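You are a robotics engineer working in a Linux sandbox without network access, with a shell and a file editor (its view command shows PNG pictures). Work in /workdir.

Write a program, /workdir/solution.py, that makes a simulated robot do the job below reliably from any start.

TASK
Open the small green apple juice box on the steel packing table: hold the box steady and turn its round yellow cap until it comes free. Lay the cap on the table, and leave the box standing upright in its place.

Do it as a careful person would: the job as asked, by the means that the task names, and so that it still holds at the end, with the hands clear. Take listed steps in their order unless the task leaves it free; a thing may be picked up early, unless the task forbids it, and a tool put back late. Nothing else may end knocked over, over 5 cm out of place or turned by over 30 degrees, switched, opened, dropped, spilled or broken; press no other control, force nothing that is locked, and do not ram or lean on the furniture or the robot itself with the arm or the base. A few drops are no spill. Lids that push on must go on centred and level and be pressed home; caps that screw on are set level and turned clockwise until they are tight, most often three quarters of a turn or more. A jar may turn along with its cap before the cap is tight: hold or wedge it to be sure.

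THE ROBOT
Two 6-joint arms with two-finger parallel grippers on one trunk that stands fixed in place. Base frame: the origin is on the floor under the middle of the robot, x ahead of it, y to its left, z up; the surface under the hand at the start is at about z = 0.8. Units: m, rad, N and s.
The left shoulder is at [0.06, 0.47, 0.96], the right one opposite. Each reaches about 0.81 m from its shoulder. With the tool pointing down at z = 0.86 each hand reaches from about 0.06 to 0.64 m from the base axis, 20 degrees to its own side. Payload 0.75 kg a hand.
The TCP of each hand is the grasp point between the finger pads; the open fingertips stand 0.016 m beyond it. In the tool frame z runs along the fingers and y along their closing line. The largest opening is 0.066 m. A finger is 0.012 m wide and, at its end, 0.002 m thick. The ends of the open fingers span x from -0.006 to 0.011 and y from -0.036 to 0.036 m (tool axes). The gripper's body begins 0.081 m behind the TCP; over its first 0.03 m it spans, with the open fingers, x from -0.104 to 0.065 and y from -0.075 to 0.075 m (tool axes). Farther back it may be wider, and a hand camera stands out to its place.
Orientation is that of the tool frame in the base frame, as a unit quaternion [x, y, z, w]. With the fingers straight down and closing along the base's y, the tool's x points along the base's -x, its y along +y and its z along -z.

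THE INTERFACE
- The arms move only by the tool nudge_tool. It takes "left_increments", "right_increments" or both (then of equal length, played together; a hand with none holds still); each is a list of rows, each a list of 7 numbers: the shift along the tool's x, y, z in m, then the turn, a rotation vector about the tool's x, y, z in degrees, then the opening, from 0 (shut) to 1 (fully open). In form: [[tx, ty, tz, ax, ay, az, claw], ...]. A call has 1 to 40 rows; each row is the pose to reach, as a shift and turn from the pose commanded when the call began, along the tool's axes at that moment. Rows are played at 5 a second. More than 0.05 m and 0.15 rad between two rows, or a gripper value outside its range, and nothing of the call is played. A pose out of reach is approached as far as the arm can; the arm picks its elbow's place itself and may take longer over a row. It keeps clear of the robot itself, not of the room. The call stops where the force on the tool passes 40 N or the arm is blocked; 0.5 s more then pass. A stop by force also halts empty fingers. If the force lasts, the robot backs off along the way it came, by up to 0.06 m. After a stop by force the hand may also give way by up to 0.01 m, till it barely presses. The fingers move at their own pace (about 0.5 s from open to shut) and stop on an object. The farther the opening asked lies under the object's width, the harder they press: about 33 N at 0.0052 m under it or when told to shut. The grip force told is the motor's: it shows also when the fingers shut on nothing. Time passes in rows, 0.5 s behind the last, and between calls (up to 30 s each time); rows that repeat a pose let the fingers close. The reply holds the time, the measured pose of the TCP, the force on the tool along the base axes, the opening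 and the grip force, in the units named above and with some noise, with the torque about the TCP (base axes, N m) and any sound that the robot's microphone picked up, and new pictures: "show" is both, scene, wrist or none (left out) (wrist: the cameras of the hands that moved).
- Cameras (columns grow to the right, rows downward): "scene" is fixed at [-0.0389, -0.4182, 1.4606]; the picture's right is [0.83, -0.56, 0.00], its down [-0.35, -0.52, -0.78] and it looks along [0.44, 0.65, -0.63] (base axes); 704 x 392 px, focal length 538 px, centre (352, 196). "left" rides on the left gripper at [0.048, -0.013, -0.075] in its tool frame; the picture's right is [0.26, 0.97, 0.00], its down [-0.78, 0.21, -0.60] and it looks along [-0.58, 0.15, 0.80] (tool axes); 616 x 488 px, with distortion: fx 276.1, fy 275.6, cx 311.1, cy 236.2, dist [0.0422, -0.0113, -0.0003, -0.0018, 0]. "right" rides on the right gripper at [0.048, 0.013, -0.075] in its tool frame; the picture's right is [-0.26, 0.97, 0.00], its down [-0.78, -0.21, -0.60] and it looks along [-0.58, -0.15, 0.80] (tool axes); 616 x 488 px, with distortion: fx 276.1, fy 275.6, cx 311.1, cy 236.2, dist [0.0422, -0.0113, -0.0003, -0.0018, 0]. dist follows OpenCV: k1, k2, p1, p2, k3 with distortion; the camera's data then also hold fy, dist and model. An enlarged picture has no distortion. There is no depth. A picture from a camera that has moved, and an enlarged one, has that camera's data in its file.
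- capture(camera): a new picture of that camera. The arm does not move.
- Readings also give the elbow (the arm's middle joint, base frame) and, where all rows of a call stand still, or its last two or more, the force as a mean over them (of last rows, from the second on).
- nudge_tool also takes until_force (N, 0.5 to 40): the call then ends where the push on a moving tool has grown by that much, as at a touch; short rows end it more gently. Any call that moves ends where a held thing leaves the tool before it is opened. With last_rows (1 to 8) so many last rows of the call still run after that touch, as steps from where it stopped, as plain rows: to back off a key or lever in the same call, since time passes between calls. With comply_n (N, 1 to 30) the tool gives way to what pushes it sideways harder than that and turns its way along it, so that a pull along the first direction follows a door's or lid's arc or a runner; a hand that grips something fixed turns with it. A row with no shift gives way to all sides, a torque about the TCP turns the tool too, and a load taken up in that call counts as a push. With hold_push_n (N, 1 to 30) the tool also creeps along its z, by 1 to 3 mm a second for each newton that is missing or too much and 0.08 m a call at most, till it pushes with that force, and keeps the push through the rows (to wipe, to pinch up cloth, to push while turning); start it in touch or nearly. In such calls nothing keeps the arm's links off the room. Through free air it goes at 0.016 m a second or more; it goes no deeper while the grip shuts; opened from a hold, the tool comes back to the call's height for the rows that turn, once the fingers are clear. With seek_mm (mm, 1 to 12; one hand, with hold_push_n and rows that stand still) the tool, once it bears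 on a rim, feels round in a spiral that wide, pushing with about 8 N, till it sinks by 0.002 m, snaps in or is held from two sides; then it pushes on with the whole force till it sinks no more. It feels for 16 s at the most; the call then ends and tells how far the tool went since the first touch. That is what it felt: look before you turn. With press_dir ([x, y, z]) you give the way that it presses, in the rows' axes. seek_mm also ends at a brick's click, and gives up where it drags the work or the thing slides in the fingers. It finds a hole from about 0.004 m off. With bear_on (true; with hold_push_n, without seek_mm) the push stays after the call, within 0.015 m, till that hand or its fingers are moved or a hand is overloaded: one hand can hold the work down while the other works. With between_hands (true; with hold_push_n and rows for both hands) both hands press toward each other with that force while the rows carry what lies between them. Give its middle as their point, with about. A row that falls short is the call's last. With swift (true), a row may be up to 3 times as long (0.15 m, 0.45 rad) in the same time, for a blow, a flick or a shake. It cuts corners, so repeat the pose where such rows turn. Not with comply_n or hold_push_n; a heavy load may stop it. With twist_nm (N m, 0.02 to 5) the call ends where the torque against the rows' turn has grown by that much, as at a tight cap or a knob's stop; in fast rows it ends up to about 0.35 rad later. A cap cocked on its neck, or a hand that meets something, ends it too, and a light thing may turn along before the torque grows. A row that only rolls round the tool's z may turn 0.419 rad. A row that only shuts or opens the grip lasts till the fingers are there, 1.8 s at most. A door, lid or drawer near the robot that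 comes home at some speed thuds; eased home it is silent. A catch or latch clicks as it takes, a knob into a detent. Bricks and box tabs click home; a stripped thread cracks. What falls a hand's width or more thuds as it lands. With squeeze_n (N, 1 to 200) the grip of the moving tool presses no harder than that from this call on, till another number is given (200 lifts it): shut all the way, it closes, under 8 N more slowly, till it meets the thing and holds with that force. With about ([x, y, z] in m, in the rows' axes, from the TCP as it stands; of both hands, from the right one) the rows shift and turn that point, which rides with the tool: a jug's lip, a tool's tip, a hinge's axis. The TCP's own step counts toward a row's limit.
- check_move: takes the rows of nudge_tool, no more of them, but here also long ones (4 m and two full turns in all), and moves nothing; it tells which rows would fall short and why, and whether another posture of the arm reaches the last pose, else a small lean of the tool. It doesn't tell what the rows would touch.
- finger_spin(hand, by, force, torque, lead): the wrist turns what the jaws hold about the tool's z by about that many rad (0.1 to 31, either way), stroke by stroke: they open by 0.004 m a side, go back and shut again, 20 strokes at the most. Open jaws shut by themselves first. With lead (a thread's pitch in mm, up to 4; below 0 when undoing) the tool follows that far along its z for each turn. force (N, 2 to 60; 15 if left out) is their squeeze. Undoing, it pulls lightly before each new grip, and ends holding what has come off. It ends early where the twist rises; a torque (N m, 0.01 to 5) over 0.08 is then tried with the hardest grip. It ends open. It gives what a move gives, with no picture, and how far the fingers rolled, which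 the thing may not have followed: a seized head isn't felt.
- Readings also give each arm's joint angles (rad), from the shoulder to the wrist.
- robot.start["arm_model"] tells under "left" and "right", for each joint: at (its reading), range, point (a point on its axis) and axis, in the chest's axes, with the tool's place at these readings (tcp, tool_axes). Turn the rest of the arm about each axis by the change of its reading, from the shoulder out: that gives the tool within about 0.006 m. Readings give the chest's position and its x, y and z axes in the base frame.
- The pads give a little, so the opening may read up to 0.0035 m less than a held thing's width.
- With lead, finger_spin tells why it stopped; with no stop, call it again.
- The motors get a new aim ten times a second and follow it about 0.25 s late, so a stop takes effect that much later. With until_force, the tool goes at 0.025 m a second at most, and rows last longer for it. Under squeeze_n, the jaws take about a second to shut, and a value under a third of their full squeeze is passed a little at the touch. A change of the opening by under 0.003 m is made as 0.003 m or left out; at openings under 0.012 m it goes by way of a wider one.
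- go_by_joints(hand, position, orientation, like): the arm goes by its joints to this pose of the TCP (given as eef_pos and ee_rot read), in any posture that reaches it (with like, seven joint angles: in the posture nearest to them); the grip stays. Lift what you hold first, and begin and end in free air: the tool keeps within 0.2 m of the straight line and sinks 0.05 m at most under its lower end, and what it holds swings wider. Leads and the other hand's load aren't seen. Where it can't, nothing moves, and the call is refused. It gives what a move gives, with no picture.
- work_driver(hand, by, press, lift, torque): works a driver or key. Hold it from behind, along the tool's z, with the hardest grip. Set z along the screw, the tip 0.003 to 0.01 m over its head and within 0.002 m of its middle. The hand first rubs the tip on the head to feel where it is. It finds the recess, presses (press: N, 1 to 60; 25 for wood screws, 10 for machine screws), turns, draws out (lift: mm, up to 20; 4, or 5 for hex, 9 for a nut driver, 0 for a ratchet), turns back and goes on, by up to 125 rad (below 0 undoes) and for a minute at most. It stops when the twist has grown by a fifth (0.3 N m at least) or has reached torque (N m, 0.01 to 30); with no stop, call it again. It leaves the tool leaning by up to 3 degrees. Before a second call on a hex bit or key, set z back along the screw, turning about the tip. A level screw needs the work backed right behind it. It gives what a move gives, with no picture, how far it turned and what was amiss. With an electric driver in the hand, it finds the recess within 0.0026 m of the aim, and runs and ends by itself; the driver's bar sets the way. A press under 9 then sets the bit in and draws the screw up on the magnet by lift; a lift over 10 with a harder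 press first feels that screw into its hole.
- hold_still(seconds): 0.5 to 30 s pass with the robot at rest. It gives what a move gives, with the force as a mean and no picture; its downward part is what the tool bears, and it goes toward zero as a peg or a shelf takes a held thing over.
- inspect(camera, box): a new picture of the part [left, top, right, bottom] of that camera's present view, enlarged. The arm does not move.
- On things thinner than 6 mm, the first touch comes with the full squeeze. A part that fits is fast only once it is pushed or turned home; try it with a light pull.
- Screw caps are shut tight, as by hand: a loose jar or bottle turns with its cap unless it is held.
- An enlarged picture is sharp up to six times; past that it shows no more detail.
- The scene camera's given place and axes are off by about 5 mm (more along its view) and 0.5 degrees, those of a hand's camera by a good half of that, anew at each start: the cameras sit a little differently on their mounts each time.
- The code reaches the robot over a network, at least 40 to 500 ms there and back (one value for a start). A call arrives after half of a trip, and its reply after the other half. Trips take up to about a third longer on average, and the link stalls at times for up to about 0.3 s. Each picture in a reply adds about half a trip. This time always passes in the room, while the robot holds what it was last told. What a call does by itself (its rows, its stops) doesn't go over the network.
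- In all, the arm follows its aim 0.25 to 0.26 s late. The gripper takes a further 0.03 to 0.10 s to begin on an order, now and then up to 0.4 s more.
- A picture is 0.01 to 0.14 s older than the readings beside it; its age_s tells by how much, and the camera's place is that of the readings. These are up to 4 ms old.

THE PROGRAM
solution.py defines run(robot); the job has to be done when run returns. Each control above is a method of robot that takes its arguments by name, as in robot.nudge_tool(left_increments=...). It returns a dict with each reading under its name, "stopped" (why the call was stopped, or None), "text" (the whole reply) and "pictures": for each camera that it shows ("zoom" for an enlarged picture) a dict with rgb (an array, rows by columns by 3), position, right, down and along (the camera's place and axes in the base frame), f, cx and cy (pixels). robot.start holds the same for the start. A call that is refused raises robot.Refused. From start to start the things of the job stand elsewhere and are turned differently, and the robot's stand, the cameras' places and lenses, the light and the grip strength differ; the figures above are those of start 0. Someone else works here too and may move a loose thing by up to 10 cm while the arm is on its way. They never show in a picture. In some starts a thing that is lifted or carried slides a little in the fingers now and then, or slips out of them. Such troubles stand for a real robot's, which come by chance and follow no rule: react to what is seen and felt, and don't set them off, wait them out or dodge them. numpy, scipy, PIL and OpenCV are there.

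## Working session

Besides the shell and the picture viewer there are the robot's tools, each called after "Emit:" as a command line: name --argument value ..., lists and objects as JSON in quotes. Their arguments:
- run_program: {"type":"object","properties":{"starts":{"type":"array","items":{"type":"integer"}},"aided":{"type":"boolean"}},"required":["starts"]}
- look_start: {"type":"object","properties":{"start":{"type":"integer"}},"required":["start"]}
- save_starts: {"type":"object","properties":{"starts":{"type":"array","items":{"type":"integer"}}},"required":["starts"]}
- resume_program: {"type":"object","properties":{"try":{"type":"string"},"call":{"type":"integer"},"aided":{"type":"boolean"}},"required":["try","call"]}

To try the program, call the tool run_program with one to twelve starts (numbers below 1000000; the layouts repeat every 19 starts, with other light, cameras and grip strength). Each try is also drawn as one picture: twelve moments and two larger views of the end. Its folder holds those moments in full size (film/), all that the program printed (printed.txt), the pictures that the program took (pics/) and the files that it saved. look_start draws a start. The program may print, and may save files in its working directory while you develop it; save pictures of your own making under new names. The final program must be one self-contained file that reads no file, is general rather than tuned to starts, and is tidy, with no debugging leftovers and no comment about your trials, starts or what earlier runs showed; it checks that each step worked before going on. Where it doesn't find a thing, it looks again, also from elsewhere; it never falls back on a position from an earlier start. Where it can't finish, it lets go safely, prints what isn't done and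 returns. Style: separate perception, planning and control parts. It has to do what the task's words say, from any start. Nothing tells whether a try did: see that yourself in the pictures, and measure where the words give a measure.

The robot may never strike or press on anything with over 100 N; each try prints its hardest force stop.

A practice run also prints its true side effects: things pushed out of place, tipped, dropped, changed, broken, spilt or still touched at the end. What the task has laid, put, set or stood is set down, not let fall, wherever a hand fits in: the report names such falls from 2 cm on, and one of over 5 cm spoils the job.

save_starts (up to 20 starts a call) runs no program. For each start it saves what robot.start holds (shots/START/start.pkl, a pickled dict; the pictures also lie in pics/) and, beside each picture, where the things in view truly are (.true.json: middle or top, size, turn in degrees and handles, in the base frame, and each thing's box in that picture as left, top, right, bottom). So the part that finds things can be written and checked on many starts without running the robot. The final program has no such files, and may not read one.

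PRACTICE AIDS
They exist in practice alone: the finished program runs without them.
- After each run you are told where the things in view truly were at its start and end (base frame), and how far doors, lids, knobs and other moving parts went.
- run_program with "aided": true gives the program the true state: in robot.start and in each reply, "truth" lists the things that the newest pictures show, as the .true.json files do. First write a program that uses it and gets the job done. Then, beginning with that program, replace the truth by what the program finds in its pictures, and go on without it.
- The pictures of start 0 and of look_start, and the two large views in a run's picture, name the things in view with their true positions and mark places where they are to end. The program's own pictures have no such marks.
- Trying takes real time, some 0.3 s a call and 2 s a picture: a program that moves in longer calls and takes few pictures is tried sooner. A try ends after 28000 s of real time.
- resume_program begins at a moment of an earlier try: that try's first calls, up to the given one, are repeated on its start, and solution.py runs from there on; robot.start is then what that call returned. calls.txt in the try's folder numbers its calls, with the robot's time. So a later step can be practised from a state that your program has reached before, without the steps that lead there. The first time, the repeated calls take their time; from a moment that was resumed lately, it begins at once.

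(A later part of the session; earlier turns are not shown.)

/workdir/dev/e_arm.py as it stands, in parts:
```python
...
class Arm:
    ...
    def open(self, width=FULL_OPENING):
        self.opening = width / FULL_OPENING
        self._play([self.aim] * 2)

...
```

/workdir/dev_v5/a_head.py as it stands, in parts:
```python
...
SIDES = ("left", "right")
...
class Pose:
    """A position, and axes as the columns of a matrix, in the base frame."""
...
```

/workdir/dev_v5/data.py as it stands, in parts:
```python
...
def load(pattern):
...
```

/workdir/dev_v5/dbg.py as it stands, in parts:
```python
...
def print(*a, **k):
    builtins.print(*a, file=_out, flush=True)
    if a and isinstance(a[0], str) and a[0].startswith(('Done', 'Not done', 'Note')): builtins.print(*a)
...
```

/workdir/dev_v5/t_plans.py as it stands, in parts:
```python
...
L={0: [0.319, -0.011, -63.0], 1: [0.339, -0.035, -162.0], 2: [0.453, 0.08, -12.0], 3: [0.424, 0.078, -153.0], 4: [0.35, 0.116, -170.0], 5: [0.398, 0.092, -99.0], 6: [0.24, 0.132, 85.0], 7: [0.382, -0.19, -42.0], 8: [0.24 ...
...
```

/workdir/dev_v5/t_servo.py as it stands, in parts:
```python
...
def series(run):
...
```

```bash
cd /workdir; cat dev/dbg.py; cat dev/t_dump.py; cat dev/t_sum.py
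```

```text
import pickle, time as _time
np.set_printoptions(precision=1, suppress=True, linewidth=220)
LOG = []
import builtins
_out = open('debug.txt', 'w')
def print(*a, **k):
    builtins.print(*a, file=_out, flush=True)
    if a and isinstance(a[0], str) and a[0].startswith(('Done', 'Not done', 'Note')): builtins.print(*a)
SHOTS = []
class Spy:
    def __init__(s, robot):
        s.r = robot; s.start = robot.start; s.Refused = robot.Refused; LOG.append(('start', {}, robot.start)); s.show_truth(robot.start)
    def show_truth(s, rep):
        t = [x for x in rep.get('truth', []) if x['name'] in ('juice box', 'lid') and x['centre'][0] < 0.8]
        line = ' '.join('%s %s yaw %s tilt %s' % (x['name'], x['centre'], x.get('yaw'), x.get('tilt')) for x in t)
        if t and line != getattr(s, 'line', None): print('      TRUTH', line); s.line = line
    def __getattr__(s, name):
        def call(**kw):
            rep = getattr(s.r, name)(**kw); LOG.append((name, kw, rep))
            if 'left_eef_pos' in rep:
                h = kw.get('hand') or ('left' if 'left_increments' in kw else 'right')
                opts = {k: v for k, v in kw.items() if not k.endswith('increments') and k not in ('hand', 'position', 'orientation', 'like')}
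                rows = kw.get(h + '_increments', [])
                extra = [l for l in rep['text'].split('\n') if 'joints allow' not in l and not l.startswith(('stops so far', 'time', 'left_', 'right_', 'chest', 'truth'))]
                print('   #%d t%.1f %s %s n%d %s p%s F%s M%s w%.1f g%.0f q6 %.2f %s' % (len(LOG) - 1, rep['time'], name[:5], h[0], len(rows), opts or '', np.array(rep[h + '_eef_pos']) * 1e3, np.array(rep[h + '_wrist_force']), rep[h + '_moment'], rep[h + '_gripper_width'] * 1e3, rep[h + '_grip_force'], rep[h + '_joint angles'][6], ' | '.join(extra)[:400]))
            s.show_truth(rep)
            return rep
        return call
def snap(tag, im):
    im = cv2.resize(im, None, fx=260 / im.shape[0], fy=260 / im.shape[0], interpolation=cv2.INTER_AREA)[:, :400].copy()
    cv2.putText(im, '%d %s' % (len(LOG) - 1, tag), (2, 12), cv2.FONT_HERSHEY_SIMPLEX, 0.42, (255, 0, 255), 1); SHOTS.append(im)
def report(tag, s, model, expected=None):
    d = '' if expected is None else 'moved %s deg %s' % ((s.pose.at(BOX_MIDDLE) - expected.at(BOX_MIDDLE)) * 1e3, np.degrees(expected.twist_to(s.pose)[3:]))
    print('%s #%d: mid %s yaw %.1f lean %s match %.2f %s' % (tag, len(LOG) - 1, s.pose.at(BOX_MIDDLE) * 1e3, np.degrees(bearing(s.pose.axes[:, 0])), np.degrees(s.pose.axes[:2, 2]), s.match, d))
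    w = s.window; im = w.rgb.copy(); r = w.drawn(model, s.pose, 2)
    im[w.visible < .5] //= 2
    im[cv2.morphologyEx(r, cv2.MORPH_GRADIENT, np.ones((2, 2))).max(2) > 0.4] = (255, 0, 255)
    snap('%s %.2f' % (tag, s.match), im)
def finish():
    pickle.dump(LOG, open('log.pkl', 'wb'))
    rows = [[]]
    for im in SHOTS:
        if sum(i.shape[1] for i in rows[-1]) + im.shape[1] > 1500: rows.append([])
        rows[-1].append(im[:260])
    if SHOTS:
        m = np.zeros((260 * len(rows), 1500, 3), np.uint8)
        for k, r in enumerate(rows):
            x = np.hstack(r); m[260 * k:260 * k + x.shape[0], :x.shape[1]] = x
        cv2.imwrite('sheet.png', m[..., ::-1])
_run = run
def run(robot):
    try: _run(Spy(robot))
    finally: finish()
import sys,pickle,numpy as np
np.set_printoptions(precision=2,suppress=True,linewidth=220)
L=pickle.load(open(f'runs/{sys.argv[1]}/log.pkl','rb'))
for i in range(int(sys.argv[2]),int(sys.argv[3])):
    n,k,r=L[i]
    if 'left_eef_pos' in r:
        print(i,n[:5],*['| %s p%s F%s M%s w%.1f g%.0f'%(s[0],(np.array(r[s+'_eef_pos'])*1e3).round(1),r[s+'_wrist_force'],r[s+'_moment'],1e3*r[s+'_gripper_width'],r[s+'_grip_force']) for s in('left','right')], [l for l in r['text'].split('\n') if 'heard' in l])
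import sys,pickle,glob,re,numpy as np
for d in sorted(glob.glob('runs/%s_*'%sys.argv[1]),key=lambda x:int(x.split('start')[1])):
    try: L=pickle.load(open(d+'/log.pkl','rb'))
    except Exception as e: print(d,e); continue
    B=[];C=[]
    for n,k,r in L:
        t=[x for x in r.get('truth',[]) if x['name']=='juice box' and x['centre'][0]<.8]
        if t: B.append(t[0]['centre']+[t[0].get('yaw',0),t[0].get('tilt',0)])
    txt=open(d+'/debug.txt').read()
    F=max(np.linalg.norm(r[s+'_wrist_force']) for n,k,r in L if 'left_eef_pos' in r for s in('left','right'))
    line='%s calls %d Fmax %.0f stops %d'%(d[5:],len(L),F,txt.count('stopped in'))
    if B:
        B=np.array(B,float); line+=' box max shift %.0f lift %.0f tilt %.0f yaw %.0f'%(1e3*np.linalg.norm(B[:,:2]-B[0,:2],axis=1).max(),1e3*(B[:,2]-B[0,2]).max(),B[:,4].max(),abs((B[:,3]-B[0,3]+180)%360-180).max())
    line+=' grips %d pulls %s'%(txt.count('cap in hand'),[[round(float(v)) for v in m] for m in re.findall(r'pull (\S+) (\S+)',txt)])
    line+=' minmatch %.2f'%min(float(m) for m in re.findall(r'match (\d\.\d+)',txt))
    print(line,'|',txt.strip().split('\n')[-1][:40])
```

```bash
cd /workdir; cat dev/t_servo.py; echo -----; cat dev/t_fric.py; echo -----; cat dev/t_stiff.py; ls runs | sed 's/_.*//' | uniq -c | tr '\n' ' '
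```

```text
import sys,pickle
exec(open('dev/a_head.py').read()+open('dev/b_see.py').read()+open('dev/d_plan.py').read())
np.set_printoptions(precision=0,suppress=True,linewidth=200,formatter={'float':lambda x:'%5.0f'%x})
def series(run):
    L=pickle.load(open(f'runs/{run}/log.pkl','rb')); st=L[0][2]
    K={h:Kinematics(st,h) for h in SIDES}
    P=lambda rep,h:Pose(np.array(rep[h+'_eef_pos']),Rotation.from_quat(rep[h+'_ee_rot']).as_matrix())
    aim={h:P(st,h) for h in SIDES}; out={h:[] for h in SIDES}
    for k,(name,kw,rep) in enumerate(L):
        if name=='go_by_joints': h=kw['hand']; aim[h]=Pose(np.array(kw['position']),Rotation.from_quat(kw['orientation']).as_matrix())
        elif name=='nudge_tool':
            h='left' if 'left_increments' in kw else 'right'; r=np.array(kw[h+'_increments'][-1])
            aim[h]=aim[h].carries(Pose(r[:3],turn(np.radians(r[3:6]))))
            if rep['stopped'] or 'out of reach' in rep['text']: aim[h]=P(rep,h)
        else: continue
        q=np.array(rep[h+'_joint angles']); m=P(rep,h)
        def ik(p):
            x=q.copy()
            for _ in range(5):
                t,J=K[h].forward(x); x=x+np.linalg.pinv(J,rcond=1e-3)@t.twist_to(p)
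            return x[[0,1,3,4,5,6]]
        out[h].append((k,ik(aim[h]),ik(m),rep))
    return out
if __name__=='__main__':
    S=series(sys.argv[1])[sys.argv[2]]
    for (k0,a0,m0,_),(k,a,m,rep) in zip(S,S[1:]):
        if int(sys.argv[3])<=k<=int(sys.argv[4]): print('%3d'%k,'dA',(a-a0)[:5]*1e3,'dM',(m-m0)[:5]*1e3,'lag',(a-m)[:5]*1e3,'z %.1f'%(rep[sys.argv[2]+'_eef_pos'][2]*1e3),'F',np.array(rep[sys.argv[2]+'_wrist_force']))
-----
exec(open('dev/probe_lib.py').read()); exec(open('dev/kin.py').read())
np.set_printoptions(precision=1,suppress=True,linewidth=200)
for run in ('004_start0','004_start12'):
    L=pickle.load(open(f'runs/{run}/log.pkl','rb')); st=L[0][1]
    K={h:Kinematics(st['arm_model'][h],np.array(st['chest position']),st['chest axes']) for h in('left','right')}
    line=[]
    for tag,rep in L:
        if 'cmd' not in rep: continue
        h,p,R=rep['cmd']; q=np.array(rep[h+'_joint angles']); qc=K[h].inverse(p,R,q)
        if qc is None: print(tag,'noIK'); continue
        if tag=='fric':
            j,dq=rep['j']; line.append((q-qc)[j]*1000)
            if len(line)==9: print(run,h,'joint',j,'meas-cmd mrad',np.array(line)); line=[]
        else: print(run,h,tag,'mm',(np.array(rep[h+'_eef_pos'])-p)*1000,'mrad',(q-qc)*1000,'fk',(K[h].forward(q)[0]-rep[h+'_eef_pos'])*1000)
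-----
import sys,pickle
exec(open('dev/a_head.py').read()+open('dev/d_plan.py').read())
np.set_printoptions(precision=2,suppress=True,linewidth=200)
for run in('004_start0','004_start12'):
    L=pickle.load(open(f'runs/{run}/log.pkl','rb')); st=L[0][1]
    K={h:Kinematics(st,h) for h in SIDES}; D={h:[] for h in SIDES}
    for tag,rep in L:
        if tag in('fric','still'):
            h,p,R=rep['cmd']; q=np.array(rep[h+'_joint angles']); tool,J=K[h].forward(q)
            m=Pose(np.array(rep[h+'_eef_pos']),Rotation.from_quat(rep[h+'_ee_rot']).as_matrix())
            lag=np.linalg.pinv(J)@m.twist_to(Pose(p,R)); tau=J.T@np.r_[rep[h+'_wrist_force'],rep[h+'_moment']]
            D[h].append((lag,tau))
    for h in SIDES:
        lag,tau=np.array(D[h]).transpose(1,0,2); print(run,h)
        for j in(0,1,3,4,5,6):
            a,b=np.polyfit(lag[:,j],tau[:,j],1); r=tau[:,j]-a*lag[:,j]-b
            print('  j',j,'K %.1f zero at lag %.1f mrad res %.3f'%(a,-b/a*1e3,r.std()),'lag range',np.array([lag[:,j].min(),lag[:,j].max()])*1e3,'tau',np.array([tau[:,j].min(),tau[:,j].max()]))
      1 002       6 003       2 004       1 005       1 006       1 007       4 008       8 009      12 010      12 011       4 012       8 013       6 014       1 015       7 016      12 017       4 018      12 019       3 020      12 021      12 022       2 023       1 024       1 026       1 027       1 028       1 029       1 030       1 031       4 032       1 037      12 038       1 039       1 040       1 041       1 042       1 043       1 044       1 045       1 046       1 047      12 048      12 049      12 050 
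```

```bash
cd /workdir; python3 dev/t_servo.py 050_start600041 left 18 118 | cut -c1-175; echo; python3 dev/t_servo.py 050_start600041 left 222 252 | cut -c1-175
```

```text
 19 dA [   65   284  -286    -1   -23] dM [   58   272  -276    -2   -24] lag [    8    12   -11    -1     2] z 1028.5 F [  -16    16    -9]
 21 dA [   15   523  -797    -8   284] dM [   23   535  -808    -9   286] lag [    0     0     0     0     0] z 986.1 F [  -12    13    -4]
 24 dA [    1  -199   402    22  -399] dM [    0  -129   390    22  -332] lag [    0   -70    12    -0   -67] z 944.3 F [   25   -25     4]
 25 dA [    0   -19     5   -14   -15] dM [   -1   -30    14   -10   -32] lag [    1   -59     3    -4   -49] z 957.8 F [   26   -25     5]
 26 dA [    1     9   -62    13    27] dM [    0    -6   -28     9     7] lag [    2   -43   -31     0   -29] z 970.5 F [   -9     9    -8]
 29 dA [    9  -115   365   -13  -245] dM [    6   -98   333    -5  -221] lag [    5   -60     1    -8   -54] z 923.7 F [   22   -20     2]
 30 dA [   -7     7   -50     1    54] dM [   -0    -6   -21    -3    32] lag [   -2   -47   -28    -4   -32] z 933.0 F [   -5     4    -9]
 31 dA [   -1     4    24    10   -30] dM [    0    -0    11     6   -20] lag [   -3   -43   -15    -0   -42] z 929.9 F [   19   -19     3]
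 32 dA [   -0     5   -17   -10    -1] dM [   -1    -0    -5    -6    -0] lag [   -2   -38   -27    -5   -42] z 931.9 F [   -9     7    -6]
 33 dA [   -1     3    18    10    -1] dM [   -1    -0     4     3    -1] lag [   -3   -35   -13     2   -42] z 930.8 F [    3    -3    -1]
 34 dA [    6     8    -7    -5    28] dM [    1    -1     2    -2    20] lag [    2   -26   -22    -1   -34] z 930.1 F [    4    -4    -0]
 35 dA [    0    -0     0     0    -0] dM [    1     1    -1    -1     2] lag [    1   -27   -20    -0   -36] z 930.0 F [    7    -7     2]
 36 dA [   -4     3   -22     5    -8] dM [   -0    -2   -18     9    -1] lag [   -2   -22   -24    -4   -43] z 936.8 F [  -14    14    -4]
 39 dA [   -2   -43    70   -14   -51] dM [   -4    -8    47    -7   -42] lag [   -1   -58    -2   -11   -53] z 927.1 F [   19   -22     2]
 40 dA [    1     7   -40    10     2] dM [   -0    -5   -29     1    -4] lag [    0   -45   -13    -3   -47] z 939.7 F [   -8     9    -7]
 41 dA [    1     3    32     0    20] dM [    0     2    28     3    13] lag [    1   -44    -9    -5   -40] z 928.8 F [   10   -11    -2]
 42 dA [    1     5   -26   -10     4] dM [   -0    -1   -16    -9     9] lag [    2   -38   -18    -6   -45] z 934.6 F [   -9     9    -7]
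 43 dA [    1     2    21    15    -4] dM [   -0     1    12    10    -3] lag [    3   -36    -9    -2   -46] z 930.5 F [    8    -8     1]
 44 dA [   -0     9    -8    -4    32] dM [   -0    -0    -1    -2    29] lag [    4   -27   -17    -4   -43] z 930.2 F [  -12    12    -6]
 45 dA [    0    -0     0     0    -0] dM [    0    -0    -3    -1     5] lag [    3   -27   -14    -3   -48] z 931.1 F [  -14    13    -6]
 46 dA [    1     3   -24    -0   -11] dM [    0    -2   -24     0    -5] lag [    4   -22   -13    -3   -54] z 940.3 F [  -16    16    -4]
 49 dA [    1     1    42    -0   -29] dM [    1     3    14     2   -19] lag [    4   -24    15    -5   -64] z 934.6 F [    6    -7     6]
 50 dA [   -0     0     8    -8     7] dM [   -0    -1    33    -5   -15] lag [    4   -22   -10    -8   -42] z 925.1 F [    4    -3     2]
 51 dA [   -0     2   -29    10    -2] dM [   -0     2   -20     4     5] lag [    4   -23   -19    -2   -50] z 930.1 F [  -14    15    -5]
 52 dA [    0     2    -5    -1     5] dM [    0    -0    -1     1    -1] lag [    4   -21   -24    -4   -45] z 930.5 F [  -12    12    -4]
 53 dA [   -0     2    -1    -9    -1] dM [    0    -0     0    -6    -9] lag [    3   -19   -24    -7   -37] z 930.8 F [    9    -9     3]
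 54 dA [   -0     0    -0     0     0] dM [    2    -1     1    -0    -0] lag [    1   -17   -26    -7   -37] z 931.1 F [   -7     8    -0]
 55 dA [    2   -10    18     1    16] dM [    0    -1     0     1     6] lag [    3   -27    -8    -7   -27] z 931.2 F [   19   -20     6]
 56 dA [   -0     1    -2     1     2] dM [   -1    -5     4    -4    14] lag [    4   -21   -14    -2   -39] z 932.4 F [   -9     9     0]
 57 dA [   -0    -7    -0    -4    24] dM [    1    -2     2     0    15] lag [    2   -26   -16    -6   -29] z 932.4 F [   -4     5    -1]
 58 dA [   -0     0    -0     0     0] dM [    0     1    -0     1    15] lag [    2   -27   -16    -7   -44] z 931.8 F [   -6     6    -4]
 59 dA [   -5     3   -18    12   -32] dM [   -3    -2    -6     8   -34] lag [   -1   -21   -28    -2   -42] z 935.8 F [  -10     9    -4]
 62 dA [   -2     1    32    -1    -5] dM [   -2     4    12     1    -3] lag [   -1   -24    -9    -5   -44] z 929.9 F [    2    -5     2]
 63 dA [    0   -39    24    -9   -33] dM [   -2    -8    23    -5   -28] lag [    1   -55    -7    -9   -49] z 927.9 F [   19   -20     1]
 64 dA [    7     6   -39     9    26] dM [    5    -2   -13     2    12] lag [    4   -47   -33    -1   -36] z 932.9 F [   -2     2    -9]
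 65 dA [   -7     6    -8     1    -4] dM [   -1    -2   -23     2     9] lag [   -2   -38   -18    -2   -49] z 941.4 F [   -8     8    -9]
 66 dA [   -1     3    36    -1    -5] dM [   -1     2    20     2    -3] lag [   -2   -37    -2    -4   -51] z 934.0 F [   13   -14     5]
 67 dA [    5     9   -10    -2    36] dM [    0    -0     2    -3    30] lag [    3   -28   -14    -4   -45] z 932.7 F [  -10    10    -5]
 68 dA [    0     0    -0    -0     0] dM [    0     0    -1    -0     1] lag [    3   -28   -13    -4   -46] z 933.0 F [   -8     9    -5]
 69 dA [   -1     2   -17     0   -13] dM [    1    -3    -5    -1   -12] lag [    1   -22   -26    -3   -47] z 936.6 F [   -3     4    -1]
 70 dA [   -3     2    -2     1    -7] dM [   -1     2    -8     1    -2] lag [   -1   -21   -19    -3   -52] z 938.5 F [  -13    14    -5]
 73 dA [   -1     1    29    -0   -19] dM [   -1     2    22     0   -23] lag [   -1   -22   -12    -4   -48] z 931.2 F [    5    -7     3]
 74 dA [    0     2   -20    -0     3] dM [    0    -1     2    -2    -2] lag [   -1   -18   -34    -2   -43] z 931.3 F [  -12    12    -5]
 75 dA [   -0     2     1     1    -3] dM [   -0     2    -5    -1     0] lag [   -1   -18   -29    -0   -46] z 931.9 F [  -13    14    -3]
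 76 dA [    0     2    -3     2     3] dM [   -0    -0    -6     2     0] lag [   -1   -16   -26    -0   -43] z 934.0 F [  -16    15    -5]
 77 dA [    0     1    18    -0    -1] dM [    0     2    13     0    -5] lag [   -1   -17   -21    -1   -39] z 928.9 F [    9   -10     6]
 78 dA [    4   -10     0    -6    24] dM [    0     0     2    -3    20] lag [    3   -28   -22    -4   -35] z 927.7 F [    8    -6    -0]
 79 dA [    0     0     0    -0    -0] dM [    0    -1     2    -0    -1] lag [    3   -27   -24    -4   -34] z 927.6 F [    8    -8    -0]
 80 dA [   -0     3   -34     5    -1] dM [   -1    -2   -16     5     3] lag [    3   -22   -43    -4   -38] z 933.5 F [   -7     7    -5]
 81 dA [    0     3     2   -10    -4] dM [    1    -1    -8    -5    -2] lag [    3   -18   -34    -9   -40] z 936.6 F [  -11    11    -5]
 84 dA [   -1     1    35    10   -23] dM [   -1     2    16     6   -17] lag [    3   -19   -15    -5   -46] z 930.5 F [   11   -10     4]
 85 dA [    0     2   -20   -10     5] dM [    0    -1    -2    -9    -3] lag [    3   -16   -33    -7   -39] z 931.7 F [  -14    14    -6]
 86 dA [    0     2     0    10    -2] dM [    1     0    -2    -2     1] lag [    2   -15   -31     5   -41] z 932.2 F [  -14    14    -5]
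 87 dA [   -1     2    -0     2     1] dM [   -0    -1     0    13    -0] lag [    2   -13   -31    -7   -40] z 932.5 F [   -9     9    -2]
 88 dA [   -0     2     1   -15    -1] dM [    1     0    -7   -14     2] lag [    1   -11   -23    -7   -44] z 934.6 F [  -17    18    -6]
 89 dA [   -0    -0     0     0    -0] dM [    0     1    -4     1     2] lag [    1   -12   -19    -8   -46] z 935.5 F [  -12    12    -0]
 90 dA [    2   -15     3     4    25] dM [    2    -0     1    -2     6] lag [    2   -27   -16    -2   -26] z 935.3 F [    6    -5     0]
 91 dA [   -0     1    -1     1     2] dM [    0    -2    -2     1    17] lag [    2   -23   -16    -2   -41] z 936.8 F [   10    -8     4]
 92 dA [    2    -4    -5    -2    27] dM [    1    -1     1     0    15] lag [    3   -27   -22    -5   -30] z 936.6 F [   -6     7    -8]
 93 dA [    0    -0     0     0     0] dM [    0     1    -7    -0    19] lag [    2   -27   -15    -5   -49] z 937.9 F [  -12    13    -5]
 94 dA [   -6     2     3    14   -29] dM [   -4     0     9    14   -35] lag [   -0   -25   -21    -5   -43] z 935.9 F [  -14    12    -6]
 95 dA [   -0     3   -15   -14    -0] dM [   -1    -1    -9   -10     1] lag [    0   -21   -26    -9   -45] z 939.6 F [  -13    13    -6]
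 98 dA [   -1     1    32    13   -21] dM [   -0     3    19     2   -23] lag [   -0   -23   -14     2   -43] z 932.5 F [   10   -10     5]
 99 dA [   -1     2   -20     2     6] dM [   -0    -2   -11     4     5] lag [   -1   -18   -23     0   -43] z 937.1 F [  -17    16    -6]
100 dA [   -1     1    22    -1    -5] dM [   -1     4    17     3    -7] lag [   -1   -21   -19    -3   -41] z 929.6 F [   10   -10     5]
101 dA [    0     2   -24   -11     8] dM [   -0    -3    -8    -8     1] lag [   -1   -16   -34    -6   -33] z 933.9 F [  -15    15    -5]
102 dA [    0     2     4    13    -7] dM [   -0    -0    -6     5     2] lag [    0   -14   -25     2   -42] z 935.8 F [   -5     4    -0]
103 dA [   -0    -0     0     0     0] dM [   -1     1    -2     9    -0] lag [    1   -15   -23    -7   -42] z 936.0 F [   -8     8    -1]
104 dA [    2   -12     7     5    21] dM [    1    -1     2    -1     1] lag [    2   -26   -17    -1   -22] z 936.0 F [   12   -11     2]
105 dA [   -0     1    -1     1     2] dM [   -2    -2    -8     1    23] lag [    4   -23   -11    -2   -43] z 938.7 F [    3    -2     1]
106 dA [   -1    -4   -10    -1    29] dM [    1     0    -2    -2    18] lag [    2   -28   -19    -1   -32] z 938.8 F [  -10    12    -9]
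107 dA [    0     0    -0    -0     0] dM [    1    -0    -6     1    17] lag [    2   -27   -13    -2   -49] z 940.5 F [  -12    13    -7]
108 dA [    0     2    21    -0     3] dM [    0     3    12     1     2] lag [    1   -28    -4    -3   -49] z 935.2 F [   12   -11     4]
109 dA [   -0     1     2    -1     5] dM [   -0    -1     5     2     0] lag [    1   -26    -7    -6   -44] z 934.3 F [    8    -7     3]
110 dA [   -0     1    -0    -5    -2] dM [    0    -1     3     0    -2] lag [    1   -24   -10   -10   -44] z 933.9 F [   10    -9     4]
111 dA [   -0     1    -2    -1    -2] dM [    2    -0     1   -11     0] lag [   -0   -22   -13    -1   -46] z 933.8 F [    9    -7     4]
112 dA [   -2     1    -2    16    -1] dM [    0     3    -3    12     2] lag [   -2   -24   -11     4   -48] z 933.3 F [   11   -11     6]
113 dA [    0     0    -0    -0     0] dM [   -2    -2     5     3    -2] lag [    1   -22   -16     1   -46] z 932.8 F [    6    -4     3]
114 dA [    3    -6     1    -1    32] dM [    3    -1     2     1    25] lag [   -0   -26   -18    -1   -40] z 932.6 F [   -4     4    -2]
115 dA [   -0    -0     0     0    -0] dM [   -0     0    -1     1     2] lag [   -0   -27   -17    -2   -42] z 932.6 F [    9    -9     3]
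116 dA [    0     3  -121    -0   160] dM [   -1    -6  -102     2   142] lag [    1   -18   -36    -5   -25] z 966.1 F [  -15    15    -7]
117 dA [  -82  -523   461   -29   112] dM [  -79  -475   379   -35   149] lag [   -2   -65    46     2   -62] z 1073.3 F [   14   -13     7]
118 dA [    0     0    -0     0     0] dM [   -2    -4     7    -0     2] lag [    0   -61    38     2   -65] z 1072.8 F [    9    -8     0]

225 dA [  -69   -63   386   -11  -370] dM [  -61   -53   394   -12  -355] lag [   -8   -36    21     4   -84] z 967.5 F [   13   -12     3]
226 dA [   -4     0    11    19   -15] dM [   -6    -4    16    11   -17] lag [   -6   -32    16    13   -82] z 964.5 F [   13   -12     3]
227 dA [    8     0     1     1    -8] dM [    1    -2     6     7   -16] lag [    1   -29    11     7   -74] z 963.5 F [   13    -9     2]
228 dA [    1    39   -29   -10    23] dM [    6     3    -6    -9     8] lag [   -5     6   -12     6   -59] z 964.2 F [  -12    10    -5]
229 dA [   -8     0     0    10   -22] dM [   -2     4    -4     4   -12] lag [  -10     3    -7    12   -69] z 963.8 F [   -8     5     0]
232 dA [   -9    82   165    -1  -207] dM [  -13    70   162     3  -203] lag [   -5    16    -4     8   -73] z 894.1 F [    2    -2     7]
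233 dA [    9    14   -28   -10    -0] dM [    2    14   -11    -5    -4] lag [    2    16   -22     3   -69] z 891.6 F [  -11    10    -2]
234 dA [    0     0    -8     1    -2] dM [   -1     3    -6     1    -1] lag [    3    13   -24     3   -70] z 892.0 F [  -10     8     0]
235 dA [    1     0    -4     0     6] dM [    0    -0    -5     0    -1] lag [    4    14   -23     4   -63] z 893.3 F [  -12     9    -2]
236 dA [    1     0     1     0    -1] dM [   -0     3    -4    -0     1] lag [    5    11   -18     4   -65] z 893.4 F [  -11    10    -1]
239 dA [   -0    61    87     0  -134] dM [    2    49    85    -1  -130] lag [    3    22   -16     5   -69] z 854.3 F [    2    -3     7]
240 dA [    1     0     9     1   -21] dM [    2     2    11    -7   -24] lag [    2    21   -18    13   -66] z 850.8 F [    4    -2     7]
241 dA [   -1     1   -19     8     6] dM [   -2     3    -2    13    -2] lag [    3    19   -36     8   -58] z 850.2 F [   -8     8     2]
242 dA [    1     1    -6   -11     7] dM [    0    -0    -8    -4     5] lag [    3    20   -34     1   -56] z 852.2 F [  -11     9    -0]
243 dA [    0     1     0    -1    -1] dM [    2     0    -1    -5     2] lag [    2    20   -32     5   -59] z 852.3 F [  -10     8    -1]
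246 dA [   -0     0    -0     0     0] dM [    1    -0    -0    -3    -0] lag [    1    20   -32     8   -59] z 852.5 F [   -4     5    -0]
247 dA [   -1    49    43    11   -69] dM [   -2    38    33    10   -58] lag [    2    31   -21     9   -69] z 831.5 F [    2    -3     6]
248 dA [    1     1    17   -12   -28] dM [    1     4    14    -3   -26] lag [    2    28   -18    -0   -71] z 826.8 F [    3    -3     8]
249 dA [    0     1   -21     0    11] dM [   -1     2    -2    -2     3] lag [    3    27   -37     2   -63] z 826.6 F [  -11     8     1]
250 dA [    1     0    -4    10     3] dM [    1    -1    -2    -1     1] lag [    3    28   -39    12   -60] z 827.2 F [  -10     8     2]
251 dA [   -0     1     0     2    -0] dM [   -0     3    -3     5    -1] lag [    3    25   -36     9   -60] z 826.9 F [  -12     9     2]
252 dA [   -0  -277  -202    -1   496] dM [    0  -218  -238     5   499] lag [    3   -33    -0     3   -62] z 968.6 F [   -0     2    -9]
```

```bash
cd /workdir; cat > dev/t_events.py <<'EOF'
import sys,pickle,glob
exec(open('dev/a_head.py').read()+open('dev/b_see.py').read()+open('dev/d_plan.py').read())
np.set_printoptions(precision=0,suppress=True,linewidth=200,formatter={'float':lambda x:'%4.0f'%x})
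P=lambda rep,h:Pose(np.array(rep[h+'_eef_pos']),Rotation.from_quat(rep[h+'_ee_rot']).as_matrix())
for d in sorted(glob.glob('runs/0[1-9]*')):
    try: L=pickle.load(open(d+'/log.pkl','rb'))
    except Exception: continue
    if len(L[0])!=3: continue
    for k,(name,kw,rep) in enumerate(L):
        if name in('nudge_tool','go_by_joints') and (rep['stopped'] or 'out of reach' in rep['text']):
            t=[l for l in rep['text'].split('\n') if 'out of reach' in l or 'stopped in' in l]
            print(d[5:],k,name[:5],str(rep['stopped'])[:40],'|',' '.join(t)[:330])
EOF
timeout 550 python3 dev/t_events.py > /tmp/events.txt; wc -l /tmp/events.txt; grep -c "out of reach" /tmp/events.txt; grep "out of reach" /tmp/events.txt | tail -22; grep -v "out of reach" /tmp/events.txt | tail -12
```

```text
84 /tmp/events.txt
63
046_start600001 188 nudge None | right hand out of reach, approached as far as the arm can: row 1 (row 1: the arm is stretched; short by 0.009 m and 0.0 rad)
046_start600001 189 nudge None | right hand out of reach, approached as far as the arm can: row 1 (row 1: the arm is stretched; short by 0.009 m and 0.0 rad)
046_start600001 190 nudge None | right hand out of reach, approached as far as the arm can: row 1 (row 1: the arm is stretched; short by 0.01 m and 0.0 rad)
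046_start600001 191 nudge None | right hand out of reach, approached as far as the arm can: row 1 (row 1: the arm is stretched; short by 0.01 m and 0.0 rad)
048_start600017 82 nudge None | right hand out of reach, approached as far as the arm can: row 12 (row 12: the arm would meet the other arm; short by 0.01 m and 0.07 rad)
048_start600017 83 nudge None | right hand out of reach, approached as far as the arm can: row 1 (row 1: the arm would meet the other arm; short by 0.02 m and 0.105 rad)
048_start600017 84 nudge None | right hand out of reach, approached as far as the arm can: row 1 (row 1: the arm would meet the other arm; short by 0.021 m and 0.105 rad)
048_start600017 95 nudge None | right hand out of reach, approached as far as the arm can: row 3 (row 3: the arm would meet the other arm; short by 0.011 m and 0.07 rad)
048_start600017 96 nudge None | right hand out of reach, approached as far as the arm can: row 1 (row 1: the arm would meet the other arm; short by 0.019 m and 0.087 rad)
048_start600017 101 nudge None | right hand out of reach, approached as far as the arm can: row 2 (row 2: the arm would meet the other arm; short by 0.007 m and 0.052 rad)
048_start600017 102 nudge None | right hand out of reach, approached as far as the arm can: row 1 (row 1: the arm would meet the other arm; short by 0.018 m and 0.122 rad)
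048_start600017 103 nudge None | right hand out of reach, approached as far as the arm can: row 1 (row 1: the arm would meet the other arm; short by 0.019 m and 0.122 rad)
048_start600017 104 nudge None | right hand out of reach, approached as far as the arm can: row 1 (row 1: the arm would meet the other arm; short by 0.018 m and 0.122 rad)
048_start600017 105 nudge None | right hand out of reach, approached as far as the arm can: row 1 (row 1: the arm would meet the other arm; short by 0.019 m and 0.122 rad)
048_start600017 106 nudge None | right hand out of reach, approached as far as the arm can: row 1 (row 1: the arm would meet the other arm; short by 0.019 m and 0.122 rad)
048_start600017 107 nudge None | right hand out of reach, approached as far as the arm can: row 1 (row 1: the arm would meet the other arm; short by 0.019 m and 0.122 rad)
048_start600017 108 nudge None | right hand out of reach, approached as far as the arm can: row 1 (row 1: the arm would meet the other arm; short by 0.019 m and 0.122 rad)
048_start600017 109 nudge None | right hand out of reach, approached as far as the arm can: row 1 (row 1: the arm would meet the other arm; short by 0.019 m and 0.122 rad)
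048_start600017 110 nudge None | right hand out of reach, approached as far as the arm can: row 1 (row 1: the arm would meet the other arm; short by 0.018 m and 0.122 rad)
048_start600017 111 nudge None | right hand out of reach, approached as far as the arm can: row 1 (row 1: the arm would meet the other arm; short by 0.018 m and 0.122 rad)
048_start600017 112 nudge None | right hand out of reach, approached as far as the arm can: row 1 (row 1: the arm would meet the other arm; short by 0.018 m and 0.122 rad)
050_start600041 21 nudge None | left hand out of reach, approached as far as the arm can: row 16 (row 16: the arm is stretched; short by 0.005 m and 0.07 rad)
020_start2 25 nudge stopped in row 1 (left hand): the force  | stopped in row 1 (left hand): the force on the tool passed its limit at 40 N (the readings are from after the stop); the commanded pose is now the measured one
020_start2 26 nudge stopped in row 2 (left hand): the force  | stopped in row 2 (left hand): the force on the tool passed its limit at 40 N (the readings are from after the stop); the commanded pose is now the measured one
020_start2 27 nudge stopped in row 2 (left hand): the force  | stopped in row 2 (left hand): the force on the tool passed its limit at 40 N (the readings are from after the stop); the commanded pose is now the measured one
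042_start600001 214 nudge stopped in row 1 (right hand): the held  | stopped in row 1 (right hand): the held thing left the tool; the commanded pose is now the measured one
042_start600001 237 nudge stopped in row 3 (right hand): the held  | stopped in row 3 (right hand): the held thing left the tool; the commanded pose is now the measured one
046_start600001 131 nudge stopped in row 6 (right hand): the force | stopped in row 6 (right hand): the force on the tool passed its limit at 40 N (the readings are from after the stop); the commanded pose is now the measured one
046_start600001 133 nudge stopped in row 6 (right hand): the held  | stopped in row 6 (right hand): the held thing left the tool; the commanded pose is now the measured one
048_start600017 94 nudge stopped in row 12 (right hand): the forc | stopped in row 12 (right hand): the force on the tool passed its limit at 40 N (the readings are from after the stop) (hand on the other arm); the commanded pose is now the measured one
048_start600017 97 nudge stopped in row 2 (left hand): the force  | stopped in row 2 (left hand): the force on the tool passed its limit at 40 N (the readings are from after the stop) (hand on the other arm); the commanded pose is now the measured one
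048_start600017 99 nudge stopped in row 1 (left hand): the force  | stopped in row 1 (left hand): the force on the tool passed its limit at 40 N (the readings are from after the stop) (hand on the other arm); the commanded pose is now the measured one
048_start600017 100 nudge stopped in row 3 (left hand): the force  | stopped in row 3 (left hand): the force on the tool passed its limit at 40 N (the readings are from after the stop) (hand on the other arm); the commanded pose is now the measured one
049_start600026 60 nudge stopped in row 5 (left hand): the force  | stopped in row 5 (left hand): the force on the tool passed its limit at 42 N (the readings are from after the stop) (hand on the other arm); the commanded pose is now the measured one
```

```bash
cd /workdir; awk '{print $1}' /tmp/events.txt | uniq -c | tr '\n' ';'; echo; grep "out of reach" /tmp/events.txt | grep -v -E "600001|600017" | cut -c1-40,105-260; grep -v "out of reach" /tmp/events.txt | head -9 | cut -c1-30,75-250; python3 - <<'EOF'
import pickle
L=pickle.load(open('/workdir/runs/050_start600041/log.pkl','rb'))
print(L[21][2]['text']); print([k for k in L[21][2]])
EOF
sed -n 50,110p runs/049_start600026/debug.txt | cut -c1-210 | grep -n -B6 -A4 "stopped in"
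```

```text
      2 010_start17;      3 013_start0;      2 018_start18;      3 019_start3004;      1 019_start3019;      1 019_start3099;      3 020_start2;      2 042_start600001;     44 046_start600001;     21 048_start600017;      1 049_start600026;      1 050_start600041;
013_start0 85 nudge None | right hand ouarm can't take that pose from this posture; short by 0.004 m and 0.0 rad)
013_start0 86 nudge None | right hand ouarm can't take that pose from this posture; short by 0.006 m and 0.0 rad)
013_start0 90 nudge None | right hand ouarm can't take that pose from this posture; short by 0.018 m and 0.0 rad)
050_start600041 21 nudge None | left han: the arm is stretched; short by 0.005 m and 0.07 rad)
010_start17 46 nudge stopped i row 6 (left hand): the force on the tool passed its limit at 40 N (the readings are from after the stop); the commanded pose is now the measured one
010_start17 62 nudge stopped i row 17 (left hand): the force on the tool passed its limit at 40 N (the readings are from after the stop); the commanded pose is now the measured one
018_start18 53 nudge stopped i row 3 (right hand): the force on the tool passed its limit at 40 N (the readings are from after the stop); the commanded pose is now the measured one
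018_start18 54 nudge stopped i row 4 (right hand): the force on the tool passed its limit at 40 N (the readings are from after the stop); the commanded pose is now the measured one
019_start3004 23 nudge stoppedin row 1 (left hand): the force on the tool passed its limit at 40 N (the readings are from after the stop); the commanded pose is now the measured one
019_start3004 24 nudge stoppedin row 2 (left hand): the force on the tool passed its limit at 40 N (the readings are from after the stop); the commanded pose is now the measured one
019_start3004 25 nudge stoppedin row 2 (left hand): the force on the tool passed its limit at 40 N (the readings are from after the stop); the commanded pose is now the measured one
019_start3019 45 nudge stoppedin row 1 (left hand): the force on the tool passed its limit at 40 N (the readings are from after the stop); the commanded pose is now the measured one
019_start3099 23 nudge stoppedin row 1 (left hand): the force on the tool passed its limit at 40 N (the readings are from after the stop); the commanded pose is now the measured one
time: 25.1
left_eef_pos: [0.4574, 0.073, 0.9861]
left_ee_rot: [0.977, 0.212, 0.004, -0.001]
left_wrist_force: [-12.3, 12.8, -3.7]
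left_moment: [-0.31, -0.24, -0.02]
left_gripper_width: 0.046
left_grip_force: 0.2
left_joint angles: [0.787, 0.942, 0.0, 0.297, -0.007, 1.901, -1.93]
left_elbow: [0.2561, 0.273, 1.0879]
left hand out of reach, approached as far as the arm can: row 16 (row 16: the arm is stretched; short by 0.005 m and 0.07 rad)
right_eef_pos: [0.4458, 0.0859, 0.8657]
right_ee_rot: [-0.473, 0.581, 0.424, 0.508]
right_wrist_force: [-6.5, -7.2, 9.2]
right_moment: [-0.22, 0.07, -0.08]
right_gripper_width: 0.0462
right_grip_force: 20.2
right_joint angles: [0.805, 0.937, 0.0, 1.358, -0.864, -0.787, 0.623]
right_elbow: [0.2519, -0.2699, 1.0889]
left joints allow a turn about the tool's z of: [1.047, -4.887]
chest position: [-0.0, -0.0001, 0.96]
chest axes: [[1.0, 0.0, 0.0001], [0.0, 1.0, 0.0], [-0.0001, 0.0, 1.0]]
['stopped', 'text', 'time', 'left_eef_pos', 'left_ee_rot', 'left_wrist_force', 'left_moment', 'left_gripper_width', 'left_grip_force', 'left_joint angles', 'left_elbow', 'left hand out of reach, approached as far as the arm can', 'right_eef_pos', 'right_ee_rot', 'right_wrist_force', 'right_moment', 'right_gripper_width', 'right_grip_force', 'right_joint angles', 'right_elbow', "left joints allow a turn about the tool's z of", 'chest position', 'chest axes', 'truth', 'pictures']
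30-      TRUTH juice box [0.243, 0.135, 0.859] yaw 89.0 tilt 1 lid [0.241, 0.136, 0.94] yaw 86.0 tilt 2
31-pull 20.700000000000053 0.09999999999998899
32-   #57 t69.6 nudge l n2  p[245.2 131.8 960.8] F[-2.1  2.6 -7.7] M[-0.28, -0.26, 0.01] w26.6 g10 q6 0.49 
33-      TRUTH juice box [0.243, 0.135, 0.859] yaw 89.0 tilt 1 lid [0.242, 0.135, 0.953] yaw 85.0 tilt 2
34-pull 33.399999999999984 0.09999999999998899
35-top left #59: mid [246.2 132.5 880.8] yaw 85.9 lean [0.  2.3] match 0.99 moved [ 1.6 -0.4  0.1] deg [-0.9  1.   0.5]
36:   #60 t72.0 nudge l n5  p[247.4  60.4 961.1] F[  7.3 -17.1   3.4] M[0.21, -0.01, -0.04] w26.6 g11 q6 0.03 stopped in row 5 (left hand): the force on the tool passed its limit at 42 N (the readings are from aft
37-      TRUTH juice box [0.257, 0.128, 0.859] yaw 88.0 tilt 0 lid [0.245, 0.065, 0.953] yaw 53.0 tilt 4
38-   #61 t73.0 nudge l n2  p[240.7  40.8 969.5] F[-7.4 34.5 -7.2] M[-0.59, -0.08, 0.16] w26.8 g12 q6 0.01 
39-      TRUTH juice box [0.257, 0.128, 0.859] yaw 88.0 tilt 0 lid [0.238, 0.047, 0.961] yaw 49.0 tilt 10
40-   #62 t73.8 nudge l n1  p[242.3  40.2 969.7] F[-4.2 37.8 -3.1] M[-0.26, 0.22, 0.28] w26.8 g11 q6 0.01 
```

```bash
cd /workdir; sed -e "s/if rep\['stopped'\] or 'out of reach' in rep\['text'\]/if rep['stopped']/" dev/t_servo.py > /tmp/t_servo1.py
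echo H1; python3 /tmp/t_servo1.py 050_start600041 left 18 34 | cut -c1-175; python3 /tmp/t_servo1.py 050_start600041 left 222 252 | cut -c1-175 | tail -8
echo 013; python3 /tmp/t_servo1.py 013_start0 right 80 100 | cut -c1-175; echo 013 H0;  python3 dev/t_servo.py 013_start0 right 80 100 | cut -c1-175
echo 048;  python3 /tmp/t_servo1.py 048_start600017 right 78 93 | cut -c1-175; echo H0; python3 dev/t_servo.py 048_start600017 right 78 93 | cut -c1-175
```

```text
H1
 19 dA [   65   284  -286    -1   -23] dM [   58   272  -276    -2   -24] lag [    8    12   -11    -1     2] z 1028.5 F [  -16    16    -9]
 21 dA [   16   672 -1070    -6   425] dM [   23   535  -808    -9   286] lag [    1   149  -273     2   141] z 986.1 F [  -12    13    -4]
 24 dA [   -2  -311   627    36  -510] dM [    0  -129   390    22  -332] lag [   -1   -33   -36    15   -38] z 944.3 F [   25   -25     4]
 25 dA [   -0   -19     5   -12   -16] dM [   -1   -30    14   -10   -32] lag [   -1   -21   -45    13   -21] z 957.8 F [   26   -25     5]
 26 dA [    1    13   -69    15    31] dM [    0    -6   -28     9     7] lag [   -0    -2   -85    19     3] z 970.5 F [   -9     9    -8]
 29 dA [    7  -130   393   -12  -260] dM [    6   -98   333    -5  -221] lag [    1   -34   -25    12   -36] z 923.7 F [   22   -20     2]
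 30 dA [   -7     9   -54    -1    55] dM [   -0    -6   -21    -3    32] lag [   -6   -19   -59    15   -12] z 933.0 F [   -5     4    -9]
 31 dA [   -1     3    25    10   -29] dM [    0    -0    11     6   -20] lag [   -7   -15   -45    19   -22] z 929.9 F [   19   -19     3]
 32 dA [    0     5   -18    -9    -1] dM [   -1    -0    -5    -6    -0] lag [   -6    -9   -58    16   -23] z 931.9 F [   -9     7    -6]
 33 dA [   -1     2    18     8    -1] dM [   -1    -0     4     3    -1] lag [   -6    -7   -43    20   -22] z 930.8 F [    3    -3    -1]
 34 dA [    6     7    -5    -7    27] dM [    1    -1     2    -2    20] lag [   -1     0   -50    15   -15] z 930.1 F [    4    -4    -0]
243 dA [    0     0     0    -1    -1] dM [    2     0    -1    -5     2] lag [  -27    52   -70     8   -37] z 852.3 F [  -10     8    -1]
246 dA [   -0    -0     0     0    -0] dM [    1    -0    -0    -3    -0] lag [  -28    53   -70    11   -36] z 852.5 F [   -4     5    -0]
247 dA [   -2    47    44     8   -67] dM [   -2    38    33    10   -58] lag [  -28    62   -58     9   -45] z 831.5 F [    2    -3     6]
248 dA [   -0     0    18   -11   -29] dM [    1     4    14    -3   -26] lag [  -29    58   -55     1   -48] z 826.8 F [    3    -3     8]
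249 dA [    1     1   -21     1    11] dM [   -1     2    -2    -2     3] lag [  -27    57   -74     4   -39] z 826.6 F [  -11     8     1]
250 dA [    1     0    -4    10     4] dM [    1    -1    -2    -1     1] lag [  -27    58   -76    15   -36] z 827.2 F [  -10     8     2]
251 dA [   -0     1     0     2     0] dM [   -0     3    -3     5    -1] lag [  -27    56   -73    12   -35] z 826.9 F [  -12     9     2]
252 dA [   -2  -266  -206    -3   490] dM [    0  -218  -238     5   499] lag [  -29     7   -41     4   -44] z 968.6 F [   -0     2    -9]
013
 81 dA [  -21  -412   750    -9 -1082] dM [  -16  -381   730    -4 -1075] lag [   -0   -21    11    -2   -17] z 968.2 F [    8    14     1]
 82 dA [    9   222   125     3  -305] dM [   10   185   134  -108  -313] lag [   -2    17     3   110    -9] z 872.2 F [    3     3     6]
 85 dA [   18    29    20  -904   -47] dM [    7    25    12  -107   -36] lag [    9    21    12  -687   -20] z 861.1 F [    1     4     6]
 86 dA [    9    22    11 -1290     7] dM [    1    10     5    -4   -18] lag [   17    33    18 -1974     4] z 856.9 F [    1     4     6]
 87 dA [    8    11     6   -40    13] dM [    4    12     3  -217    -2] lag [   21    32    21 -1797    20] z 851.0 F [    0     4     5]
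 90 dA [    8  -333   -74  5125  -115] dM [    4     1    -0   -52     9] lag [   25  -302   -53  3381  -105] z 849.9 F [    5     6    -4]
 91 dA [  -17   -57  -336 -2918   820] dM [    2  -255  -123   439   368] lag [    6  -104  -265    24   347] z 965.9 F [   -2    -1   -10]
 92 dA [  -81   543 -1422    41  1609] dM [  -84   127  -815    57  1383] lag [    9   312  -871     8   573] z 1109.3 F [  -12   -13   -13]
100 dA [   77    10   527   -20  -537] dM [   76   287    47   -15  -317] lag [   10    35  -390     4   354] z 968.2 F [  -10   -14    -3]
013 H0
 81 dA [  -21  -412   750    -9 -1082] dM [  -16  -381   730    -4 -1075] lag [   -0   -21    11    -2   -17] z 968.2 F [    8    14     1]
 82 dA [    9   222   125     3  -305] dM [   10   185   134  -108  -313] lag [   -2    17     3   110    -9] z 872.2 F [    3     3     6]
 85 dA [    8     8     9  -217   -27] dM [    7    25    12  -107   -36] lag [    0     0     0     0     0] z 861.1 F [    1     4     6]
 86 dA [    1    10     5    -4   -18] dM [    1    10     5    -4   -18] lag [    0     0     0     0     0] z 856.9 F [    1     4     6]
 87 dA [    8    11     7  -683    -3] dM [    4    12     3  -217    -2] lag [    4    -1     4  -466    -1] z 851.0 F [    0     4     5]
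 90 dA [    0     2    -4   415    10] dM [    4     1    -0   -52     9] lag [    0     0     0     0     0] z 849.9 F [    5     6    -4]
 91 dA [  -10  -265  -145   483   372] dM [    2  -255  -123   439   368] lag [  -12   -10   -22    44     4] z 965.9 F [   -2    -1   -10]
 92 dA [  -81   157  -817    24  1391] dM [  -84   127  -815    57  1383] lag [  -10    19   -24    11    12] z 1109.3 F [  -12   -13   -13]
100 dA [   81   280    54   -16  -334] dM [   76   287    47   -15  -317] lag [   -4    12   -17    10    -4] z 968.2 F [  -10   -14    -3]
048
 82 dA [  249   441    94   -11  -500] dM [  178   286   103   -16  -459] lag [   69   140   -15     9   -41] z 1012.4 F [   -4   -33    16]
 83 dA [   79   121    -5     9   -43] dM [    1     2    -0    -1    -3] lag [  147   258   -19    18   -81] z 1011.8 F [    0   -29    18]
 84 dA [   85    98    25    -1   -50] dM [    0     1     0    -0    -1] lag [  232   356     6    17  -131] z 1011.5 F [    1   -28    20]
 85 dA [ -225  -140  -293   -72   479] dM [ -135  -188  -114     5   469] lag [  142   403  -173   -60  -121] z 1118.3 F [   -2    -2    -9]
 86 dA [  -16   -12    12    11   -16] dM [  -14   -22     5     5    -6] lag [  140   414  -165   -54  -131] z 1124.1 F [   10    12    10]
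H0
 82 dA [  180   302   109   -20  -459] dM [  178   286   103   -16  -459] lag [    0     0     0     0     0] z 1012.4 F [   -4   -33    16]
 83 dA [    1     2    -0    -1    -3] dM [    1     2    -0    -1    -3] lag [    0     0     0     0     0] z 1011.8 F [    0   -29    18]
 84 dA [    0     1     0    -0    -1] dM [    0     1     0    -0    -1] lag [    0     0     0     0     0] z 1011.5 F [    1   -28    20]
 85 dA [ -182  -298  -108    20   465] dM [ -135  -188  -114     5   469] lag [  -47  -110     7    15    -4] z 1118.3 F [   -2    -2    -9]
 86 dA [  -11   -24    24     2   -20] dM [  -14   -22     5     5    -6] lag [  -44  -112    26    11   -18] z 1124.1 F [   10    12    10]
```

```bash
cd /workdir; cat > /tmp/drift.py <<'EOF'
import sys,glob; sys.path.insert(0,'dev')
from t_servo import *
for d in sorted(glob.glob('runs/%s_*'%sys.argv[1])):
    try: S=series(d[5:])
    except Exception as e: print(d,'x'); continue
    out=[]
    for h in SIDES:
        rows=[(a-m) for k,a,m,rep in S[h] if abs(rep[h+'_ee_rot'][2])<0.1 and abs(rep[h+'_ee_rot'][3])<0.1]
        if len(rows)>15:
            elbow=min(rep[h+'_joint angles'][3] for k,a,m,rep in S[h])
            out.append('%s med lag %s minelbow %.2f'%(h[0],np.median(rows[-15:],0)[:5]*1e3,elbow))
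    print(d[5:],*out)
EOF
ls runs | grep -E '^0(2[0-4]|3|4|5)' | sed 's/_.*//' | uniq | tr '\n' ' '; (for r in 018 019 020 021 022 037 047 048 049 050; do OMP_NUM_THREADS=1 timeout 500 python3 /tmp/drift.py $r > /tmp/drift_$r.txt & done; wait); cat /tmp/drift_0*.txt | grep -v ' x$' | sort -t']' -k2 | awk '{print}' | head -40; python3 - <<'EOF'
import pickle
st=pickle.load(open('/workdir/shots/0/start.pkl','rb')); print(st['arm_model']['left']['range'])
EOF
```

```text
020 021 022 023 024 030 031 032 037 038 039 040 041 042 043 044 045 046 047 048 049 050 047_start600001
049_start600028
050_start600042
020_start2 l med lag [   -1    22     6    -9    17] minelbow 0.26
019_start3099 l med lag [    2    41    -3    -6    -3] minelbow 0.29
020_start5 r med lag [    2    13     7    -5    -5] minelbow 0.29
050_start600041 l med lag [    3    17   -27     5   -57] minelbow 0.30
019_start3004 l med lag [    3     9    -1    -2     9] minelbow 0.33
019_start3042 l med lag [    3    -1    -4    -3    -1] minelbow 0.44
019_start3023 l med lag [   -0    11     5    -6    -3] minelbow 0.47
019_start3061 l med lag [    2     4    11    -2   -10] minelbow 0.47
048_start600022 l med lag [   -2    10     6     4    -5] minelbow 0.47
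018_start17 l med lag [   -1     9     9    -0    -8] minelbow 0.48
019_start3057 l med lag [   -1    12     9    -2    -8] minelbow 0.50
019_start3080 l med lag [    2     9    12    -2    -8] minelbow 0.52
048_start600018 l med lag [    2    13     6    -3    -6] minelbow 0.55
019_start3019 l med lag [    1    18     3    -3     0] minelbow 0.57
018_start18 r med lag [   -1    18    -2    -0     1] minelbow 0.59
019_start3058 r med lag [   -1    10     6    -5    -3] minelbow 0.59
050_start600037 l med lag [   -3    12     8     2    -3] minelbow 0.59
048_start600019 r med lag [   -1    -9     5     5    -2] minelbow 0.60
019_start3020 r med lag [    0     8     7     1    -2] minelbow 0.63
019_start3039 r med lag [    2     9    10     2    -8] minelbow 0.65
050_start600038 r med lag [    0    12     6    -8    -1] minelbow 0.66
048_start600016 r med lag [    0    -6     5    -5    -0] minelbow 0.71
018_start2 l med lag [   -4    -1     4     1    -1] minelbow 0.77
048_start600023 l med lag [   -0    11     3    -3    -2] minelbow 0.82
050_start600035 r med lag [    2    13     7    -1    -2] minelbow 0.83
049_start600025 l med lag [   -0    10     7     1    -9] minelbow 0.84
050_start600039 r med lag [   -2    12    10    -1    -4] minelbow 0.87
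050_start600040 r med lag [    1    12     2    -1    -1] minelbow 0.87
019_start3038 l med lag [    1    14     3    -3    -0] minelbow 0.88
048_start600001 r med lag [   -0    10     2    -1    -1] minelbow 0.89
048_start600021 r med lag [    1    11     5     1    -3] minelbow 0.91
049_start600029 r med lag [    1    11     6    -2    -4] minelbow 0.91
049_start600030 l med lag [    2    14     0    -0     1] minelbow 0.96
049_start600031 r med lag [   -0     7     7     3    -5] minelbow 0.98
049_start600034 r med lag [   -0    -4     2    -0    -4] minelbow 1.02
048_start600012 r med lag [    0     7     8    -1    -6] minelbow 1.03
020_start14 r med lag [    1     9    11    -4    -9] minelbow 1.05
[[-3.05433, 3.05433], [-1.81514, 1.22173], [0.0, 0.0], [0.03491, 3.10669], [-3.05433, 3.05433], [-1.8326, 2.19911], [-3.05433, 3.05433]]
```

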